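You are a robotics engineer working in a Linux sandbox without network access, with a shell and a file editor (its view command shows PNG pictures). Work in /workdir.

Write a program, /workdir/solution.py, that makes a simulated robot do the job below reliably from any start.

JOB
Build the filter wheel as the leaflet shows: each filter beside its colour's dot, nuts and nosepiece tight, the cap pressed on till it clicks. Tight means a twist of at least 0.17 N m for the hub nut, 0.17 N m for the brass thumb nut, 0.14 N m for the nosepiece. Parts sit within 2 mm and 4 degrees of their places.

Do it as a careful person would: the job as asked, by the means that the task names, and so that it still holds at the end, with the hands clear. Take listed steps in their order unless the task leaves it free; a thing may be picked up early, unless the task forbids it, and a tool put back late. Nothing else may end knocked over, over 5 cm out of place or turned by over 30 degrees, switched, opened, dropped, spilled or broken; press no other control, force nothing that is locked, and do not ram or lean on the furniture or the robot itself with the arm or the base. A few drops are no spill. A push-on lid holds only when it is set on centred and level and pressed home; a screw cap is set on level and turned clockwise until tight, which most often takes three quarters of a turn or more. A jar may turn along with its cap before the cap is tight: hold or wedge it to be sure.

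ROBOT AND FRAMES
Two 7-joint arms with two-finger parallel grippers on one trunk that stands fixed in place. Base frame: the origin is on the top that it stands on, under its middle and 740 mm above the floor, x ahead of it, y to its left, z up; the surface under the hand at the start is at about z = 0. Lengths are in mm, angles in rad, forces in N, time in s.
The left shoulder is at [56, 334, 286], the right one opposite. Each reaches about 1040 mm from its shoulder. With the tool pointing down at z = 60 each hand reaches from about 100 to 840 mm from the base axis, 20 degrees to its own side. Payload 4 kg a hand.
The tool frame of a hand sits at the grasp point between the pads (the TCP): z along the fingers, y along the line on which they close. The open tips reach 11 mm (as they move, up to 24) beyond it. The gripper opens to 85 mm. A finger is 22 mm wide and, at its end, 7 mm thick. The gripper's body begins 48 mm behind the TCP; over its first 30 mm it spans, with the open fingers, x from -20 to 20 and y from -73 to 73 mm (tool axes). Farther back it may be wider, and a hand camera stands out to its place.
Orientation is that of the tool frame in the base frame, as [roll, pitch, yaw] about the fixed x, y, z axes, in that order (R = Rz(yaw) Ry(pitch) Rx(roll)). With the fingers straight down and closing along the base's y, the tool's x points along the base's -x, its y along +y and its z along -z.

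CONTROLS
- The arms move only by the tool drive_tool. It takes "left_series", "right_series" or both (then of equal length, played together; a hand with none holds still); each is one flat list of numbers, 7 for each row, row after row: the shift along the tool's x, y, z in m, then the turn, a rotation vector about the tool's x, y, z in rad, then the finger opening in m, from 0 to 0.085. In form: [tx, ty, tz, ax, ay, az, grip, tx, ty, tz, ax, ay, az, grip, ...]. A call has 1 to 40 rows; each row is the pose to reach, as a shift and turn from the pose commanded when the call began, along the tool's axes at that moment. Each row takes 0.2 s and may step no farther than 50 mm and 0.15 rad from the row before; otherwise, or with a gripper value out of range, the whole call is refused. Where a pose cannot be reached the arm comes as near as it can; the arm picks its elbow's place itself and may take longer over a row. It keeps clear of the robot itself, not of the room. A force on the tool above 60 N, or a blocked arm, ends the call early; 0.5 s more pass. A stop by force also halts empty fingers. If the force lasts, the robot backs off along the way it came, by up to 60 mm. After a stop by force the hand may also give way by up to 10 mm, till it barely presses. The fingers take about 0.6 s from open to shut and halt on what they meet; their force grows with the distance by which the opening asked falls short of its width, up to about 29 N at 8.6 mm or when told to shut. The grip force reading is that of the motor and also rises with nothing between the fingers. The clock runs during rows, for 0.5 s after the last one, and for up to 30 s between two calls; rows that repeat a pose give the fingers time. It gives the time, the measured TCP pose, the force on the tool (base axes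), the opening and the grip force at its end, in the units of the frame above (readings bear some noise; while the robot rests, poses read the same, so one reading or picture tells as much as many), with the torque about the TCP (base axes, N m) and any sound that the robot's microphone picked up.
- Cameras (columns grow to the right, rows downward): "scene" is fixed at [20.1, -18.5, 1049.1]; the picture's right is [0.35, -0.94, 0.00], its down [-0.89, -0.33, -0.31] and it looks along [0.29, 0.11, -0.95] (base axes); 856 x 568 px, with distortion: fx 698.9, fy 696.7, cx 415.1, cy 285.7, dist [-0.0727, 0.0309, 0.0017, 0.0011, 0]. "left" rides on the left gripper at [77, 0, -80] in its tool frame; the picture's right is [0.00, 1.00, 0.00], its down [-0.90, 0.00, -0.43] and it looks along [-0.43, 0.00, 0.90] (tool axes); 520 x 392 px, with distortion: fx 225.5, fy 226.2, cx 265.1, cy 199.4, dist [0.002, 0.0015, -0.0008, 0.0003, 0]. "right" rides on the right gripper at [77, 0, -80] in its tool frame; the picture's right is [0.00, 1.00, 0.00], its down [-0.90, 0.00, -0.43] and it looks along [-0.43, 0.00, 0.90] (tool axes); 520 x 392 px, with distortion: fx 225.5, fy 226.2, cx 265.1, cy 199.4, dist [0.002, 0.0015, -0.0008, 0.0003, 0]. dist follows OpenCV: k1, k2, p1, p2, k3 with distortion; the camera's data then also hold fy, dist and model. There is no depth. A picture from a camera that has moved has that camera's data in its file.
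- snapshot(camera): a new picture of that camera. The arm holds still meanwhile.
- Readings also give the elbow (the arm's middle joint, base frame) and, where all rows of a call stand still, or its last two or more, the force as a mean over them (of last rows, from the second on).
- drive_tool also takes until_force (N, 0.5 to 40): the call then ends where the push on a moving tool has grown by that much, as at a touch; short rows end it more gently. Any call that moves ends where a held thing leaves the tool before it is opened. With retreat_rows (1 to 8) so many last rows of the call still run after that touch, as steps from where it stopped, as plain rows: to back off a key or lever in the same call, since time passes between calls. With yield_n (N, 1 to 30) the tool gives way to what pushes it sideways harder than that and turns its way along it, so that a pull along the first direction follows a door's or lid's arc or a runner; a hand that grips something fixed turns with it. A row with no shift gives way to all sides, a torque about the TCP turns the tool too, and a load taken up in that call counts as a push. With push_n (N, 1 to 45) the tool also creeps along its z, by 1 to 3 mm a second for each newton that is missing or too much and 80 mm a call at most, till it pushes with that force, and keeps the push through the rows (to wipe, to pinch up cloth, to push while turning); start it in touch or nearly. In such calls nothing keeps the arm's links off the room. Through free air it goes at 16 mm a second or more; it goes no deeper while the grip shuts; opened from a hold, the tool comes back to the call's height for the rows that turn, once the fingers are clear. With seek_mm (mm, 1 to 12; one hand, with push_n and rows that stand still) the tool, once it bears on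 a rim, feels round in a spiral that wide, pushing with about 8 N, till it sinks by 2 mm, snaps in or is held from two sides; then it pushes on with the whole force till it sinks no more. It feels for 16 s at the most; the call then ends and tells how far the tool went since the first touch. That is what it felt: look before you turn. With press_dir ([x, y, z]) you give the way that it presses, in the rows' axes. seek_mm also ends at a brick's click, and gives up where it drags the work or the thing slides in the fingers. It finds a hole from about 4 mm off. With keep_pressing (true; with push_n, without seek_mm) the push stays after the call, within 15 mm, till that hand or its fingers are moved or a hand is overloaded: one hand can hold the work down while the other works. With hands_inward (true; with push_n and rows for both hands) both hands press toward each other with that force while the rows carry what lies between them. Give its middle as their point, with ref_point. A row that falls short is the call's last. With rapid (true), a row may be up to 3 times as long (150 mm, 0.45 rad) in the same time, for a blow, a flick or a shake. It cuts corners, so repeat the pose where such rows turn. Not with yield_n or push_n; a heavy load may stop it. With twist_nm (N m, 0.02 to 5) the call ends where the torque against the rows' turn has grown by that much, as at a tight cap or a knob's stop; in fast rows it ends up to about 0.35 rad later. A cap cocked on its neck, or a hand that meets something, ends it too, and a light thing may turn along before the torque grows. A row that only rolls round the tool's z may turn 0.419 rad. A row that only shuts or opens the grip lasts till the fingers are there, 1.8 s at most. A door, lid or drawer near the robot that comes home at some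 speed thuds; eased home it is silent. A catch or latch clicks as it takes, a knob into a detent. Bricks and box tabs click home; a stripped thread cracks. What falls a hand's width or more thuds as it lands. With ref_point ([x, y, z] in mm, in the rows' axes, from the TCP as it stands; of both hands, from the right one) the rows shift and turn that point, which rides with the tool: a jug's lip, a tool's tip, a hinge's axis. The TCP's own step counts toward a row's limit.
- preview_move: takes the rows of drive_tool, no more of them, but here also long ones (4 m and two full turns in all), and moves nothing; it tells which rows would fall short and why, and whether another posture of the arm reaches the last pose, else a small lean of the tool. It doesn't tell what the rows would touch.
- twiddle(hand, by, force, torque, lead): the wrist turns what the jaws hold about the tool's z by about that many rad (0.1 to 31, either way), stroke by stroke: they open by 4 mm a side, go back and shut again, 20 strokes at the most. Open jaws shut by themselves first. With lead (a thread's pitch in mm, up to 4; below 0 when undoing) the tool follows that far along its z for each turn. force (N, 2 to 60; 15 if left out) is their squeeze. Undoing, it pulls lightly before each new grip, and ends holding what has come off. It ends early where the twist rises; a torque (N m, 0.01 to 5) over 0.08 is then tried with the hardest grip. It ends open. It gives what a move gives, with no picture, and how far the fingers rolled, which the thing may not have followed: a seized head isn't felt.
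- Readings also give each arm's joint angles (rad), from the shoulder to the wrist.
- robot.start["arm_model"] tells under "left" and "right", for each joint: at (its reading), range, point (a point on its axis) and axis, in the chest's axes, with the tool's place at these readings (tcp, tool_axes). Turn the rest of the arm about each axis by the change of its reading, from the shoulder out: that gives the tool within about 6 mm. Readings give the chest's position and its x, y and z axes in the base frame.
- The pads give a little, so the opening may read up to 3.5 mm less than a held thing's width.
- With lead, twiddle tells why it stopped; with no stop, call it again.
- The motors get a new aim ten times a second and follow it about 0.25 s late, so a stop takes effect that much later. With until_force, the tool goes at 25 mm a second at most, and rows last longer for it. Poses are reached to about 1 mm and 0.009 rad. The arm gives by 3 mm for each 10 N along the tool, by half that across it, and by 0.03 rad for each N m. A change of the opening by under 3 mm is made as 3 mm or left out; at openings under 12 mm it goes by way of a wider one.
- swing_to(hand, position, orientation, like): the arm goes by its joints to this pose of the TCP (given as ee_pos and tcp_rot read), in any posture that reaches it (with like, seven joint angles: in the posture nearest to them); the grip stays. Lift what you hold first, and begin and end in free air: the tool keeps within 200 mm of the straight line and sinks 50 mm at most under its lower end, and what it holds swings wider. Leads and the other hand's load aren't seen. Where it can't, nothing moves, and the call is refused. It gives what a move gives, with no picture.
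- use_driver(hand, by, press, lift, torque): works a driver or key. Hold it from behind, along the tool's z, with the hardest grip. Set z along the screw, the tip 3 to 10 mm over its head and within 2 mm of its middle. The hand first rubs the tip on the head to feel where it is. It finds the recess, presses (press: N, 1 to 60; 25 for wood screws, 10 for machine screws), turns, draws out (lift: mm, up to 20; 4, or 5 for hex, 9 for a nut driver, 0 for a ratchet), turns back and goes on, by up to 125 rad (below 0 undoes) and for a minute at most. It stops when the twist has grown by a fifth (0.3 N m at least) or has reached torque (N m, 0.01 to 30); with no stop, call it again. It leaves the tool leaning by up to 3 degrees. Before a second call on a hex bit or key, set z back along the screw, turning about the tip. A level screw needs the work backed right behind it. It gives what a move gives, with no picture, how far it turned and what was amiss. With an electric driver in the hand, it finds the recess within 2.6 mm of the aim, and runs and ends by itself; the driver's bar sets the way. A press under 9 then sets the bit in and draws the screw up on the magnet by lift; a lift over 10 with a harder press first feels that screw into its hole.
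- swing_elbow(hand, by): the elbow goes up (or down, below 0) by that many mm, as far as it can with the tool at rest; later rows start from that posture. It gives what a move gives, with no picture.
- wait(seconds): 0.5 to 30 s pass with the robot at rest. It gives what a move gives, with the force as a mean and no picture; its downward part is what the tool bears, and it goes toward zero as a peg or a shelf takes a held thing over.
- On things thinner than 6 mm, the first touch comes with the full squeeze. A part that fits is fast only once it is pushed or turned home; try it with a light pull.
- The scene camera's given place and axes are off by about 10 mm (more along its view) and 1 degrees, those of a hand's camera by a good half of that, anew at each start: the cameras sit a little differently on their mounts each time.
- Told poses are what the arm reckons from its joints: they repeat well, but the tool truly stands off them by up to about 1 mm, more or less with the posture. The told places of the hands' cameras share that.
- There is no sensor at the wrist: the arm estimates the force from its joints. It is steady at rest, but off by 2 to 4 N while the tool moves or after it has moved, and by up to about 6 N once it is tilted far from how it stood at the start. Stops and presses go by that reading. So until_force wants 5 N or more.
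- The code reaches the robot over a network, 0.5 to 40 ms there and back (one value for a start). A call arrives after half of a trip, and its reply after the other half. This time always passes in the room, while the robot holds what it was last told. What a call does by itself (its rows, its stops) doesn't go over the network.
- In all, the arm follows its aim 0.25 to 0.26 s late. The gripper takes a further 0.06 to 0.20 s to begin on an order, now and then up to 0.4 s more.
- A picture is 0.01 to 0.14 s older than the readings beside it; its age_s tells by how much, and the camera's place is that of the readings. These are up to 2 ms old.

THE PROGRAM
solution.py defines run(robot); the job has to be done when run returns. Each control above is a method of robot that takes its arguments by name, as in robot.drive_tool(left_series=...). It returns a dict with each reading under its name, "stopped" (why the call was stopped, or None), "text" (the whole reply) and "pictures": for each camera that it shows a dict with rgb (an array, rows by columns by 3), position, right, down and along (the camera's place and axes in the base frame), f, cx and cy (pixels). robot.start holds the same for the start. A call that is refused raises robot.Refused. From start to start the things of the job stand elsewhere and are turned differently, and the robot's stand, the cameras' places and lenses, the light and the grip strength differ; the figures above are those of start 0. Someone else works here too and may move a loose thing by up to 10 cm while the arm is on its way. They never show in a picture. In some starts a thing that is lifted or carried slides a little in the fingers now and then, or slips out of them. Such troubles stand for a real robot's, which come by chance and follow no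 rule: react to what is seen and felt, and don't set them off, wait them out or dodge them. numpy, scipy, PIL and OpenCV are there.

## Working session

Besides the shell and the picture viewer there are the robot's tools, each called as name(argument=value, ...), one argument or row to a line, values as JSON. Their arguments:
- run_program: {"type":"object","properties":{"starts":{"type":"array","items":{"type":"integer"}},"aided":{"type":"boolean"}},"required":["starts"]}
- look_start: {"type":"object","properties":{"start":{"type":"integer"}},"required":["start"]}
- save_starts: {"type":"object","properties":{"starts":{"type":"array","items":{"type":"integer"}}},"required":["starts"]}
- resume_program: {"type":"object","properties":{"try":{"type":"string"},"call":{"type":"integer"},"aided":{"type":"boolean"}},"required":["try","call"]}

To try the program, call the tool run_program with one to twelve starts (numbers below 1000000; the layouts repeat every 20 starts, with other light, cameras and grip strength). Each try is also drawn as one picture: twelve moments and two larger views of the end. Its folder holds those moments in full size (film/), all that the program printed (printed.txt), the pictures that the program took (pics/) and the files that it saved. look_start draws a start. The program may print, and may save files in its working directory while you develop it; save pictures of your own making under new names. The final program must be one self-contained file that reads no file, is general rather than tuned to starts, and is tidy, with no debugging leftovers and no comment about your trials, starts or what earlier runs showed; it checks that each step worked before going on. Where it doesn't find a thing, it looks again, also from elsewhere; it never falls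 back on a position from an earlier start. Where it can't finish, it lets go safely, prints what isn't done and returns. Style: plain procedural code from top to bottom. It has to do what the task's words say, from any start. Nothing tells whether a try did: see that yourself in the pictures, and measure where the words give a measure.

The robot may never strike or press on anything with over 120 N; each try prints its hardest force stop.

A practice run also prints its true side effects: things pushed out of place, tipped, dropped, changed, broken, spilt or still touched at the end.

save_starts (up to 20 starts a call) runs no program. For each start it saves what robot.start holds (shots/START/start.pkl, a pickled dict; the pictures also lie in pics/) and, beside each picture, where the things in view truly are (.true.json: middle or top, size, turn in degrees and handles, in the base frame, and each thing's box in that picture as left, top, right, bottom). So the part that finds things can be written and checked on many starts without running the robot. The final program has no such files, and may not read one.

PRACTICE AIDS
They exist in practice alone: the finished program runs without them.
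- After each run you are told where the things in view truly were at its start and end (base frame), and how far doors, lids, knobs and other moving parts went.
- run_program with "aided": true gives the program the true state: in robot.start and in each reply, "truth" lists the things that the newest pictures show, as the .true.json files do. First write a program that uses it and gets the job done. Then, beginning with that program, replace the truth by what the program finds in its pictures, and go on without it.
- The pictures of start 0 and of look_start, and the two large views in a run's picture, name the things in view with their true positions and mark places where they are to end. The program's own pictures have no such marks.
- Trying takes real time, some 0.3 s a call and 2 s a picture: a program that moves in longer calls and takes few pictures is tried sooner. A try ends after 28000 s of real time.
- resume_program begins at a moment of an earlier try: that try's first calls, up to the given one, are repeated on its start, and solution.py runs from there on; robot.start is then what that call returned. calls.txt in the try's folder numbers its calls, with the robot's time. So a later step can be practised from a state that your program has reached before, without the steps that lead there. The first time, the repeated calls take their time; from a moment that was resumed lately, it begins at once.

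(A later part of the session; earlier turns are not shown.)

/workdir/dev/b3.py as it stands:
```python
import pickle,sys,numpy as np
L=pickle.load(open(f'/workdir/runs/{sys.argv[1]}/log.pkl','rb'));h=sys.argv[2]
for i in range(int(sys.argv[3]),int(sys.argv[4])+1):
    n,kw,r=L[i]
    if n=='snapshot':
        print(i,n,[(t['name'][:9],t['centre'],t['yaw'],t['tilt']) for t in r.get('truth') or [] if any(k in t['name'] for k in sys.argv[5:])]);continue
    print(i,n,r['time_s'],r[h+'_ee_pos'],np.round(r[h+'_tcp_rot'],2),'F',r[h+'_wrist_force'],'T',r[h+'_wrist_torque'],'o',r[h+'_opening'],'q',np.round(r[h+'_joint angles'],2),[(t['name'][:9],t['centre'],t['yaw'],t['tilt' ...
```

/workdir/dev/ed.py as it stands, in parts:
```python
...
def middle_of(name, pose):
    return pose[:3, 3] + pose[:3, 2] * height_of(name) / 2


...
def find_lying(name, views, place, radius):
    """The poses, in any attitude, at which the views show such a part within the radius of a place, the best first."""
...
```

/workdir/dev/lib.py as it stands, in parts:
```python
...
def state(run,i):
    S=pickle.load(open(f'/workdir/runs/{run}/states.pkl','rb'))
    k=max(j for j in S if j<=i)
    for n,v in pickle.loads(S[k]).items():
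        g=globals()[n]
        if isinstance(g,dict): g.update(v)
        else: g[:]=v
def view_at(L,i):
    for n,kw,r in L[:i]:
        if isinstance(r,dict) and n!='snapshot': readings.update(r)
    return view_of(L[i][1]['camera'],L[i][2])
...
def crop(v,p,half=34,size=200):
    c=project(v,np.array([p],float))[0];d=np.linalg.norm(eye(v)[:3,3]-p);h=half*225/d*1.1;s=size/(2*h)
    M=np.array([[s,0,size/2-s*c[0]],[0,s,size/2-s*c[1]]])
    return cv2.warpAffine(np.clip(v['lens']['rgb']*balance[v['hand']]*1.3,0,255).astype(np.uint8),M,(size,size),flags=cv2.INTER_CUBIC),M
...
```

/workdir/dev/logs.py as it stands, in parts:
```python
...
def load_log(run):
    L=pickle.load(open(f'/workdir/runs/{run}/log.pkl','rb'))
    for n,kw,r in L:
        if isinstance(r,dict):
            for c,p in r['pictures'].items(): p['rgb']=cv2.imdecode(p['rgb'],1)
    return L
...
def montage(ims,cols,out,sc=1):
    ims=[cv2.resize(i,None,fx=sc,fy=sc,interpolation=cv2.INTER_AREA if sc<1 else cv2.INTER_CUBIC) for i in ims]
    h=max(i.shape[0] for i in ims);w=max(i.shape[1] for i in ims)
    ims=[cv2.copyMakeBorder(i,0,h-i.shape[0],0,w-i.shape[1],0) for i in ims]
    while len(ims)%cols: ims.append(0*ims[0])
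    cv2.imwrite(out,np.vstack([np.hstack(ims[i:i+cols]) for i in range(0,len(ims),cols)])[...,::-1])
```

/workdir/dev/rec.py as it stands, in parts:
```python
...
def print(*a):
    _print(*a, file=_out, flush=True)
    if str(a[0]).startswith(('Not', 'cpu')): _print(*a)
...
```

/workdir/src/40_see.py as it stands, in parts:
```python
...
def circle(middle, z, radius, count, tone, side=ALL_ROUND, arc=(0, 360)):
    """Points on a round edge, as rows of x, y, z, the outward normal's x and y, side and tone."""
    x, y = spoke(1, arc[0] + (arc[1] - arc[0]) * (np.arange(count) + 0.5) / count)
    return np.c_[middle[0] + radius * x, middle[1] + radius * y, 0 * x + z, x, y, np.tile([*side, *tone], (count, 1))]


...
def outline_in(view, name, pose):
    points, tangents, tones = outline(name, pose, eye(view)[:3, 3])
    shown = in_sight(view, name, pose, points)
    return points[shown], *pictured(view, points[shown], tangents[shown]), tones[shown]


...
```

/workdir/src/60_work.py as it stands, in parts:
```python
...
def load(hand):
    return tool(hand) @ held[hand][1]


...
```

```bash
cd /workdir; awk '/^\[17[5-9]\]|#17[5-9]/{f=1} f' runs/021_start76/debug.txt | cut -c1-200 | head -16; python3 dev/b3.py 021_start76 left 176 186 xx | cut -c1-200 | sed -E 's/F \[.*\] o/o/'; python3 - <<'E'
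import pickle
L=pickle.load(open('/workdir/runs/021_start76/log.pkl','rb'));m=L[0][2]['arm_model']['left']
print([j['range'] for j in (m['joints'] if 'joints' in m else m)])
E
grep -h "TOSS " runs/021*/debug.txt | grep True | sed -E 's/.*(left|right) [0-9.]+ ([-0-9.]+) ([0-9]+)\.[0-9]* True/\1 \2 \3/' | head -24
```

```text
[175]  shut blue filter 28.1 36.8 [11.08  0.   31.48] [-0.76  0.06  0.44] 0.26
   #177 drive_tool t=382.6 left hand out of reach, approached as far as the arm can: row 16 (row 16: joint 4 at its end (1 is at the shoulder); short by 7.0 mm and 0.105 rad)
   #178 drive_tool t=384.2 left hand out of reach, approached as far as the arm can: row 3 (row 3: joint 4 at its end (1 is at the shoulder); short by 7.0 mm and 0.105 rad)
[179] TOSS blue filter left 1.9 1.86 301.69 False [-0.37  0.35 -1.04  2.53  1.03  0.39 -1.12]
[183] NOT SEEN blue filter
[186]  look1 [233.75 144.09   0.     0.     0.     0.  ] 0.73
[188]    z green filter [233.83 143.83   0.47] 0.0
[188]  look2 [233.73 144.03   0.24   0.     0.     0.  ] 0.76
[191]  shut green filter 28.1 36.7 [10.31  0.   31.68] [-0.78 -0.38  0.45] 0.25
[194] TOSS green filter left 0.71 -1.03 264.44 True [-1.94 -0.96 -2.48  2.47 -2.    1.51  3.06]
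[199] NOT SEEN green filter
[202]  look1 [294.03 187.84   0.     0.     0.     0.  ] 0.92
[204]    z orange filter [294.01 187.8   -0.03] 0.0
[204]  look2 [294.   187.81  -0.02   0.     0.     0.  ] 0.9
[207]  shut orange filter 28.1 36.5 [ 0.67  0.   31.71] [-0.26 -0.01 -0.  ] 0.62
[210] TOSS orange filter left 0.75 -1.01 274.68 True [-2.09 -0.93 -2.59  2.43 -2.03  1.41  3.06]
176 drive_tool 378.5 [243.8, 264.4, 48.4] [ 3.14  0.52 -1.3 ] o 28.1 q [ 0.5   0.67 -0.35  2.3   0.64  0.81 -0.11] []
177 drive_tool 382.6 [291.2, 211.9, 100.5] [ 3.14 -0.18 -0.5 ] o 28.1 q [-0.05  0.27 -0.61  2.53  0.66  0.26 -0.65] []
178 drive_tool 384.2 [294.0, 209.7, 108.5] [-3.14 -0.21 -0.46] o 28.1 q [-0.4   0.37 -1.09  2.53  1.07  0.42 -1.16] []
179 swing_to 385.1 [293.9, 209.8, 108.6] [-3.14 -0.21 -0.46] o 28.1 q [-0.37  0.35 -1.04  2.53  1.03  0.39 -1.12] []
180 drive_tool 386.2 [294.5, 209.8, 108.6] [-3.14 -0.21 -0.46] o 35.2 q [-0.37  0.35 -1.04  2.53  1.03  0.39 -1.12] []
181 drive_tool 389.5 [289.7, 490.2, 339.9] [-3.14 -0.    0.4 ] o 35.2 q [-1.93  0.52 -1.93  1.8   0.48  1.54 -0.46] []
182 swing_elbow 391.3 [290.0, 490.0, 339.9] [-3.14  0.    0.4 ] o 35.2 q [-2.31  0.18 -1.87  1.8   0.18  1.4   0.  ] []
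183 wait 392.3 [289.9, 490.0, 339.9] [-3.14  0.    0.4 ] o 35.2 q [-2.31  0.18 -1.87  1.8   0.18  1.4   0.  ] []
184 drive_tool 396.5 [211.0, 183.2, 95.4] [-3.14  0.52 -1.05] o 48.5 q [-1.78 -0.66 -2.39  2.11 -0.26  1.04  0.62] []
185 swing_elbow 398.2 [211.2, 183.4, 95.7] [-3.14  0.52 -1.05] o 48.5 q [-2.11 -0.56 -2.86  2.12  0.    0.98  0.3 ] []
186 snapshot []
right -1.53 264 [ 1.5   0.77  0.12  2.48 -1.44 -0.89 -0.14]
right 0.0 256 [ 1.21  0.88 -0.18  2.5  -0.05 -1.2   0.15]
right 2.31 291 [-0.11  0.74 -0.2   2.37 -0.72  0.89  2.98]
left -1.03 264 [-1.94 -0.96 -2.48  2.47 -2.    1.51  3.06]
left -1.01 274 [-2.09 -0.93 -2.59  2.43 -2.03  1.41  3.06]
left 0.0 299 [ 1.16  0.85  0.27  2.37  0.13 -1.04 -0.23]
right -1.01 270 [ 1.74  0.85  0.29  2.47 -0.83 -0.88 -0.31]
left 0.0 303 [ 0.91  0.87 -0.24  2.35 -0.09 -1.03  0.21]
left 0.51 264 [ 1.61  0.75  0.31  2.49 -0.34 -0.94 -0.27]
left -1.44 297 [ 0.25  0.93 -0.29  2.36  1.35 -0.74  0.21]
right 1.91 289 [ 0.08  0.82 -0.34  2.39 -1.15  0.72  3.07]
right 1.97 276 [-0.67  0.81 -0.38  2.41 -1.08  0.71  3.03]
left -1.04 258 [ 0.53  0.9  -0.2   2.48  0.88 -0.96  0.34]
right 0.0 353 [ 0.84  0.78 -0.14  2.19 -0.06 -0.79  0.13]
right 1.84 306 [-0.16  0.95 -0.74  2.32 -0.87  0.46  2.68]
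left 0.0 259 [ 1.03  0.8   0.03  2.5   0.02 -1.12 -0.02]
right 1.44 296 [-0.11  0.79 -0.23  2.35  1.45 -0.79  0.  ]
right 0.0 258 [ 1.42  0.73  0.15  2.51  0.08 -1.06 -0.11]
right 0.98 287 [ 0.56  0.87 -0.16  2.4   0.88 -0.93  0.22]
right 1.44 294 [ 0.28  0.83 -0.24  2.37  1.42 -0.78  0.08]
left 0.52 254 [ 1.33  0.72  0.19  2.52 -0.39 -0.98 -0.19]
left -1.04 254 [ 0.47  0.76  0.    2.5   1.01 -1.02  0.13]
left -1.52 268 [ 0.16  0.88 -0.25  2.45  1.4  -0.78  0.24]
right 1.45 292 [ 0.19  0.88 -0.12  2.38  1.39 -0.88  0.16]Traceback (most recent call last):
  File "<stdin>", line 3, in <module>
TypeError: string indices must be integers, not 'str'
```

```bash
cd /workdir; cat >> dev/lib.py <<'E'

def tossed(pat):
    for d in sorted(glob.glob('/workdir/runs/%s*'%pat)):
        run=os.path.basename(d);L=None
        for l in open(d+'/debug.txt'):
            if 'TOSSED' in l:
                name,a,b,c,place,centre,tilt=eval(l.split('TOSSED ')[1]);L=L or load_log(run);state(run,a)
                far=[view_at(L,i) for i in range(a,b) if L[i][0]=='snapshot'];close=[view_at(L,i) for i in range(b,c) if L[i][0]=='snapshot']
                yield run[4:],name,far,close,np.array(place),np.array(centre),tilt
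def tilt_of(p): return np.degrees(np.arccos(np.clip(p[2,2],-1,1)))
def show(v,name,p,c,half=26,size=200):
    im,M=crop(v,c,half,size)
    if p is not None:
        for q in outline_in(v,name,p)[1]: cv2.circle(im,tuple(int(x) for x in (M@[*q,1]*16).round()),16,(0,255,255),-1,cv2.LINE_AA,4)
    return im
E
cat > dev/f1.py <<'E'
exec(open('/workdir/dev/lib.py').read())
ims=[];only=sys.argv[2:] 
for run,name,far,close,place,c,tilt in tossed(sys.argv[1]):
    if only and not any(o in name for o in only): continue
    t0=time.time();F=find_lying(name,far,place,130);t1=time.time();C=find_lying(name,close,c+(1.5,-1,0),10);t2=time.time()
    def d(r): return '%5.1f t%3d s%.2f e%3d'%(np.linalg.norm(middle_of(name,r[0])-c),tilt_of(r[0]),r[1],r[2]) if r else ' '*22
    other=next((r for r in F if np.linalg.norm(middle_of(name,r[0])-middle_of(name,F[0][0]))>12),None)
    alt=next((r for r in C if r[0][:3,2]@C[0][0][:3,2]<0.7),None)
    bad=not C or abs(tilt_of(C[0][0])-tilt)>12 or np.linalg.norm(middle_of(name,C[0][0])-c)>3
    print(run[5:],'%-9s t%3d d%3d'%(name[:9],tilt,np.linalg.norm((c-place)[:2])),len(far),len(close),'|',d(F and F[0]),'|',d(other)[11:],'||',d(C and C[0]),'|',d(alt)[6:],'%.0fs'%(t1-t0),'BAD'*bool(bad))
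    if bad: ims+=[show(v,name,C[0][0] if C else None,c) for v in (close+close+close)[:3]]
if ims: montage(ims[:24],6,'v/a.png')
E
python3 dev/f1.py 021
```

```text
76 thumb nut t  0 d  4 3 3 |   2.4 t  1 s0.74 e 60 | s0.36 e  1 ||   1.4 t  3 s0.68 e 49 | t155 s0.36 e  1 2s 
76 hub nut   t  0 d  6 3 3 |   3.7 t 46 s0.69 e 55 | s0.43 e 16 ||   2.0 t  2 s0.64 e 43 | t175 s0.35 e  0 6s 
76 cap       t180 d 50 3 3 |   1.1 t178 s0.93 e120 | s0.30 e -4 ||   0.8 t178 s0.91 e117 | t  0 s0.89 e 64 2s 
76 nosepiece t  0 d  1 3 3 |   0.5 t  0 s0.82 e149 | s0.35 e  0 ||   0.3 t  0 s0.67 e102 | t179 s0.50 e 53 11s 
77 thumb nut t180 d 28 3 3 |   1.8 t172 s0.73 e 95 | s0.41 e  7 ||   0.7 t178 s0.73 e 94 | t  6 s0.68 e 50 2s 
77 hub nut   t  0 d 43 3 3 |   2.7 t 34 s0.79 e 73 | s0.57 e 19 ||   2.1 t  4 s0.70 e 51 | t153 s0.46 e 24 5s 
77 nosepiece t 94 d 36 3 3 | 113.5 t 34 s0.55 e 25 | s0.41 e 11 ||   1.3 t 95 s0.53 e 51 | t 86 s0.30 e-15 18s 
77 orange fi t  0 d  2 3 3 |   4.5 t171 s0.63 e 83 | s0.26 e-12 ||   0.6 t 10 s0.82 e 60 | t 42 s0.67 e 46 2s 
77 blue filt t  0 d  0 3 3 |   1.4 t152 s0.54 e 54 |             ||   1.1 t  2 s0.65 e 36 | t174 s0.43 e 21 1s 
77 purple fi t 66 d 14 3 3 |   0.7 t 69 s0.71 e 53 | s0.44 e 12 ||   0.8 t 70 s0.60 e 33 | t 16 s0.39 e  5 2s 
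77 thumb nut t  0 d  4 3 3 |   3.2 t  0 s0.75 e 61 | s0.50 e 26 ||   1.6 t  3 s0.74 e 58 | t167 s0.37 e  4 2s 
78 thumb nut t  0 d  6 3 3 |   2.1 t  3 s0.83 e 73 | s0.42 e 18 ||   1.0 t  1 s0.74 e 60 | t150 s0.40 e 10 2s 
78 hub nut   t180 d 39 3 3 |   1.8 t167 s0.77 e102 | s0.54 e 17 ||   0.5 t178 s0.74 e 94 | t 10 s0.59 e 35 7s 
78 cap       t  0 d 10 3 3 |   3.5 t  2 s0.77 e 50 | s0.27 e -4 ||   1.4 t  1 s0.84 e 59 | t177 s0.50 e 32 2s 
78 nosepiece t 94 d 46 2 2 |   2.0 t 94 s0.73 e 75 | s0.35 e  0 ||   2.2 t 71 s0.39 e 10 | t 81 s0.40 e  8 10s BAD
78 thumb nut t180 d 38 3 3 |   1.6 t176 s0.72 e 92 | s0.47 e 28 ||   0.2 t179 s0.73 e 95 | t 13 s0.61 e 39 3s 
79 thumb nut t180 d 27 3 3 |   1.0 t174 s0.85 e124 | s0.54 e 35 ||   0.4 t179 s0.84 e120 | t  6 s0.66 e 47 2s 
79 hub nut   t180 d 42 3 3 |   2.4 t173 s0.62 e 64 | s0.49 e 13 ||   1.4 t174 s0.58 e 55 | t 21 s0.56 e 32 4s 
79 cap       t180 d 45 3 3 |   1.5 t175 s0.93 e122 | s0.33 e -1 ||   0.4 t178 s0.82 e 98 | t  0 s0.84 e 58 2s 
79 nosepiece t 94 d 37 3 3 |  80.2 t 26 s0.55 e 30 | s0.46 e 19 ||   3.7 t101 s0.26 e-26 | t 66 s0.24 e-29 13s BAD
79 blue filt t  0 d  3 3 3 |   1.6 t173 s0.67 e 95 | s0.38 e  3 ||   0.7 t  0 s0.72 e 46 | t171 s0.44 e 26 1s 
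79 red filte t  0 d  4 3 3 |   2.3 t  2 s0.67 e 36 | s0.60 e 34 ||   4.0 t161 s0.44 e 26 | t 54 s0.51 e 22 4s BAD
79 orange fi t  0 d  1 3 3 |   3.3 t168 s0.64 e 84 | s0.22 e-19 ||   0.6 t 11 s0.76 e 53 | t162 s0.49 e 40 2s 
79 thumb nut t 90 d  9 3 3 |   3.2 t149 s0.42 e 16 | s0.28 e-11 ||   1.5 t 74 s0.51 e 19 | t 82 s0.40 e  7 1s BAD
80 thumb nut t  0 d  5 3 3 |   2.2 t  3 s0.79 e 66 | s0.46 e 12 ||   1.6 t  2 s0.77 e 65 | t150 s0.46 e 27 2s 
80 hub nut   t  0 d  6 3 3 |   2.4 t  4 s0.72 e 54 | s0.43 e 18 ||   2.3 t  2 s0.64 e 41 | t 50 s0.49 e 23 4s 
80 cap       t  0 d  3 3 3 |   2.8 t  1 s0.76 e 48 | s0.37 e  1 ||   1.5 t  5 s0.83 e 57 | t177 s0.47 e 24 2s 
80 nosepiece t  0 d  6 3 3 |   1.3 t  1 s0.81 e146 | s0.59 e 37 ||   0.9 t  0 s0.65 e 95 | t179 s0.48 e 48 12s 
80 yellow fi t  0 d  5 3 3 |   4.8 t176 s0.60 e 75 | s0.23 e-17 ||   3.3 t167 s0.58 e 65 | t  3 s0.84 e 62 2s BAD
80 blue filt t 90 d 14 2 2 |   2.7 t 58 s0.73 e 32 | s0.34 e  0 ||   1.6 t 95 s0.48 e 18 | t 77 s0.45 e 11 1s 
80 purple fi t  0 d  2 3 3 |   1.7 t159 s0.42 e 21 | s0.19 e-20 ||   2.7 t172 s0.38 e  9 | t  4 s0.40 e  5 2s BAD
80 hub nut   t  0 d  4 3 3 |  94.2 t  3 s0.78 e 62 | s0.72 e 54 ||   1.4 t  9 s0.67 e 45 | t 47 s0.46 e 16 7s 
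81 thumb nut t  0 d  7 3 3 |   1.9 t 16 s0.77 e 62 | s0.53 e 21 ||   1.8 t  0 s0.77 e 64 | t 51 s0.44 e 15 2s 
81 hub nut   t 90 d  8 3 3 |  66.8 t151 s0.49 e 32 | s0.57 e 31 ||   5.5 t 55 s0.36 e  1 | t 16 s0.36 e  0 8s BAD
81 cap       t180 d 59 3 3 |   1.9 t175 s0.93 e109 | s0.43 e  6 ||   1.8 t177 s0.83 e 91 | t  1 s0.85 e 52 2s 
81 nosepiece t 94 d 36 3 3 | 127.9 t  8 s0.51 e 25 | s0.29 e-17 ||   1.1 t 93 s0.67 e 92 | t 87 s0.30 e-13 15s 
81 orange fi t  0 d  6 3 3 |   3.7 t174 s0.62 e 79 | s0.38 e  5 ||   2.1 t168 s0.64 e 78 | t  8 s0.85 e 56 2s BAD
81 red filte t  0 d  6 2 2 |   3.1 t163 s0.55 e 37 | s0.65 e 22 ||   1.1 t  9 s0.66 e 28 | t169 s0.48 e 25 1s 
82 thumb nut t  0 d  5 3 3 |   1.9 t 14 s0.80 e 68 | s0.68 e 30 ||   2.1 t  3 s0.77 e 64 | t156 s0.41 e 15 2s 
82 hub nut   t  0 d  7 3 3 |   3.4 t  1 s0.76 e 59 | s0.66 e 32 ||   2.8 t  4 s0.60 e 36 | t147 s0.40 e 11 7s 
82 cap       t180 d 42 3 3 |   2.2 t176 s0.94 e124 | s0.48 e 10 ||   1.6 t178 s0.91 e117 | t  0 s0.89 e 64 3s 
82 nosepiece t 94 d 32 3 3 |  95.5 t 15 s0.52 e 47 | s0.48 e 32 ||   1.9 t 86 s0.33 e -7 | t 86 s0.30 e-15 14s 
82 yellow fi t  0 d  6 3 3 |   4.3 t163 s0.56 e 61 | s0.56 e 30 ||   0.7 t  6 s0.92 e 71 | t165 s0.58 e 67 2s 
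82 red filte t  0 d  6 3 3 |   3.2 t 52 s0.63 e 43 | s0.53 e 24 ||   2.5 t  2 s0.70 e 43 | t169 s0.49 e 41 5s 
82 green fil t  0 d  5 3 3 |   2.4 t157 s0.54 e 53 | s0.24 e-19 ||   1.4 t175 s0.46 e 31 | t 53 s0.42 e 10 1s BAD
82 thumb nut t180 d 25 3 3 |   3.0 t166 s0.76 e102 | s0.57 e 33 ||   2.0 t177 s0.78 e106 | t 11 s0.64 e 44 3s 
83 thumb nut t  0 d  2 3 3 |   2.1 t 11 s0.82 e 60 |             ||   1.7 t  1 s0.66 e 39 | t150 s0.34 e -3 1s 
83 hub nut   t  0 d  7 3 3 |   3.5 t 21 s0.70 e 51 | s0.58 e 27 ||   2.4 t  3 s0.59 e 35 | t173 s0.37 e  4 7s 
83 cap       t180 d 43 3 3 |   0.9 t179 s0.88 e111 | s0.36 e  0 ||   1.2 t178 s0.82 e 97 | t  2 s0.79 e 52 3s 
83 nosepiece t 94 d 42 3 3 | 182.5 t125 s0.20 e-26 | s0.25 e-36 ||   2.9 t 97 s0.32 e -7 | t 84 s0.24 e-29 12s 
83 red filte t180 d 46 3 3 |   0.5 t179 s0.78 e128 | s0.80 e 41 ||   0.2 t179 s0.78 e121 | t  1 s0.74 e 44 3s 
83 green fil t  0 d  1 3 3 |   3.7 t176 s0.48 e 40 | s0.14 e-27 ||   1.6 t 42 s0.41 e  7 | t 47 s0.39 e  5 1s BAD
83 purple fi t  0 d  5 3 3 |   1.6 t 45 s0.44 e 13 | s0.14 e-27 ||   0.8 t  9 s0.39 e  4 | t 57 s0.35 e  0 2s 
```

```bash
cd /workdir && ls && wc -l src/*.py dev/*.py && cat mk.sh && cat src/10_head.py
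```

```text
__pycache__
dev
mk.sh
pics
runs
shots
solution.py
src
src_016
src_018
start0
v
   130 src/10_head.py
   267 src/20_plan.py
   122 src/30_move.py
   350 src/40_see.py
    88 src/45_fallen.py
   135 src/50_know.py
   366 src/60_work.py
    26 dev/a1.py
    28 dev/a2.py
     8 dev/a3.py
     8 dev/a4.py
    15 dev/a5.py
    13 dev/b1.py
    16 dev/b2.py
     7 dev/b3.py
    12 dev/c1.py
    13 dev/crop.py
    47 dev/dropA.py
    14 dev/e1.py
    25 dev/e2.py
    31 dev/e3.py
    36 dev/e4.py
    22 dev/e5.py
    20 dev/e6.py
   189 dev/ed.py
    16 dev/ev.py
    12 dev/f1.py
    10 dev/fast.py
    20 dev/fin.py
    10 dev/g1.py
    31 dev/g2.py
    80 dev/geo.py
    34 dev/kin.py
    58 dev/lib.py
    44 dev/lib0.py
    14 dev/logs.py
    12 dev/mont.py
    47 dev/off.py
    18 dev/ortho.py
    29 dev/p1.py
    29 dev/p2.py
    47 dev/rec.py
    10 dev/s1.py
    20 dev/s2.py
     3 dev/st.py
    14 dev/stat.py
     1 dev/state.py
     4 dev/sub.py
    14 dev/t1.py
    15 dev/t2.py
    16 dev/t3.py
    26 dev/t4.py
    12 dev/t5.py
    19 dev/t6.py
    13 dev/t7.py
    20 dev/t8.py
    10 dev/t9.py
    37 dev/throw.py
    26 dev/tq.py
    15 dev/tr.py
    11 dev/tw.py
   132 dev/x1.py
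    12 dev/x2.py
  2929 total
#!/bin/bash
# usage: mk.sh files... -> solution.py
cat "$@" > solution.py && python3 -m py_compile solution.py && echo ok $(wc -l < solution.py) lines
"""Builds the filter wheel with two arms and their hand cameras.

Lengths are in mm, angles in rad. A pose is a 4 x 4 matrix in the base frame. A part's own
frame has its origin in the middle of its foot; the keyed parts have the shaft's flat towards +y.
"""
import cv2
import numpy as np
from scipy.spatial.transform import Rotation

# ---------------------------------------------------------------- the robot

HANDS = ("left", "right")
OTHER = {"left": "right", "right": "left"}
SIDE = {"left": 1, "right": -1}
SHOULDER = {hand: np.array([60.0, 335.0 * SIDE[hand], 286.0]) for hand in HANDS}
UPPER_ARM, FOREARM, WRIST_TO_TCP = 421.0, 314.0, 309.0
# The robot's columns and mast as upright cylinders: x, y, radius, bottom, top.
ROBOT_BULK = np.array([(60, 332, 52, 0, 700), (60, -332, 52, 0, 700), (0, 0, 53, 0, 75),
                       (44, 0, 38, 75, 108), (0, 0, 32, 75, 200), (-40, 0, 32, 200, 330),
                       (-75, 0, 32, 330, 480)], float)
# The corners of the stretch of table on which parts are looked for.
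TABLE = ((20, -620), (700, 620))
# The room's edge: no wall on the right is nearer than this y, no leaflet leans at the back nearer than this x.
WALL, LEAFLET_FOOT = -500, 460

# ---------------------------------------------------------------- the parts

FILTERS = {"red filter": -90, "orange filter": -30, "yellow filter": 30,
           "green filter": 90, "blue filter": 150, "purple filter": 210}
# The hues of the coloured parts (of the base: its window) and their leeway, in degrees.
HUE = {"red filter": (2, 10), "orange filter": (23, 11), "yellow filter": (48, 13), "green filter": (123, 30),
       "blue filter": (-138, 24), "purple filter": (-86, 24), "cap": (48, 13), "thumb nut": (42, 18),
       "cover": (3, 12), "base": (-125, 25)}
# Each part as upright cylinders in its own frame, its body first: x, y, radius, bottom, top.
BULK = {name: np.array(pieces, float) for name, pieces in {
    "base": [(x, 0, 68, 0, 18) for x in (-14, 14)] + [(x, y, 30, 0, 18) for x in (-56, 56) for y in (-42, 42)]
    + [(x, 0, *piece) for x in (-72, 0, 72) for piece in ((6, 18, 51), (3.5, 51, 61))],
    "carousel": [(0, 0, 58, 0, 6), (0, 0, 11, 6, 18)],
    "keeper": [(0, 0, 56, 0, 3), (0, 0, 11, 3, 13)],
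    "cover": [(0, 0, 63, 0, 28), (0, 0, 17, 28, 48.5), (0, -40, 18, 28, 33.5), (72, 0, 9, 0, 28), (-72, 0, 9, 0, 28)],
    "hub nut": [(0, 0, 11, 3.5, 11), (0, 0, 8, 0, 3.5)],
    "thumb nut": [(0, 0, 11, 4, 12), (0, 0, 8, 0, 4)],
    "nosepiece": [(0, 0, 15.5, 12, 40), (0, 0, 18, 4.2, 12), (0, 0, 14.5, 0, 4.2)],
    "cap": [(0, 0, 19, 0, 14)],
    **{name: [(0, 0, 14, 5, 16.5), (0, 0, 11.8, 0, 5)] for name in FILTERS},
}.items()}
# Where the fingers take a part: its width there, and the height of their tips over its foot.
GRIP = {"carousel": (22, 7.5), "keeper": (22, 4), "cover": (34, 35), "hub nut": (22, 2),
        "thumb nut": (22, 2.5), "nosepiece": (31, 25), "cap": (38, 3),
        **{name: (28, 6.5) for name in FILTERS}}
# The leaflet's steps: the part, the part that it goes onto, and its place there (x, y, z, turn).
STEPS = [("carousel", "base", (0, 0, 20, 0))]
STEPS += [(name, "carousel", (40 * np.cos(turn), 40 * np.sin(turn), 1, turn)) for name, turn in
          [(colour + " filter", np.radians(FILTERS[colour + " filter"]))
           for colour in ("red", "orange", "yellow", "purple", "blue", "green")]]
STEPS += [("keeper", "base", (0, 0, 38, 0)), ("hub nut", "base", (0, 0, 50.7, 0)), ("cover", "base", (0, 0, 18, 0)),
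          ("thumb nut", "cover", (72, 0, 28, 0)), ("thumb nut", "cover", (-72, 0, 28, 0)),
          ("nosepiece", "cover", (0, -40, 29.3, 0)), ("cap", "nosepiece", (0, 0, 28.5, 0))]
# How far above its place a part first meets its mate, and where it rests before it is screwed or pressed home.
ENTRY = {"carousel": (31, 0), "keeper": (13, 0), "cover": (15, 0), "hub nut": (10.5, 5.5), "thumb nut": (12, 5.5),
         "nosepiece": (5, 2.5), "cap": (11.5, 1.5), **{name: (5, 0) for name in FILTERS}}
# The twist that makes the threaded parts tight, in N m, and the pitch of their threads.
TIGHT = {"hub nut": 0.17, "thumb nut": 0.17, "nosepiece": 0.14}
PITCH = 0.85

# ---------------------------------------------------------------- what the program knows

readings = {}                                     # the robot's newest readings
sounds = []                                       # what the microphone has picked up
opening = {hand: 85.0 for hand in HANDS}          # the opening asked of each gripper
offset = {hand: np.zeros(3) for hand in HANDS}    # what makes the arms agree on where the base is
mount = {}                                        # each camera's pose in its tool frame
balance = {}                                      # the gains that make the table grey, by camera
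held = {hand: None for hand in HANDS}             # (name, pose in the tool frame)
sighting = {}                                     # where the camera saw each held part when it was taken
things = []                                       # the loose parts: name, pose, lost, failed grasps
fitted = []                                       # the parts on the base: (name, pose on the base)


class Slipped(Exception):
    """The held part has left the fingers."""


# ---------------------------------------------------------------- geometry

def wrap(angle):
    return (angle + np.pi) % (2 * np.pi) - np.pi


def frame(position=(0, 0, 0), turn=(0, 0, 0)):
    pose = np.eye(4)
    pose[:3, :3] = cv2.Rodrigues(np.array(turn, float))[0]
    pose[:3, 3] = position
    return pose


def upright(x, y, z=0.0, yaw=0.0):
    return frame((x, y, z), (0, 0, yaw))


def shifted(pose, shift):
    return frame(shift) @ pose


def apply(pose, points):
    return points @ pose[:3, :3].T + pose[:3, 3]


def heading(pose):
    return np.arctan2(pose[1, 0], pose[0, 0])


def turn_of(pose):
    return Rotation.from_matrix(pose[:3, :3]).as_rotvec()


def apart(one, other):
    return np.linalg.norm(one[:2, 3] - other[:2, 3])


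def tool_down(position, yaw, lean=0.0):
    """The tool with its fingers down and its camera towards yaw; the wrist leans that way too."""
    return frame(position, (0, 0, yaw)) @ frame(turn=(0, lean, 0)) @ np.diag([1.0, -1, -1, 1])


def tip_reach(width):
    """How far the finger tips stand beyond the TCP at this opening."""
    return np.sqrt(57.5 ** 2 - (width / 2 - 5.5) ** 2) - 33
```

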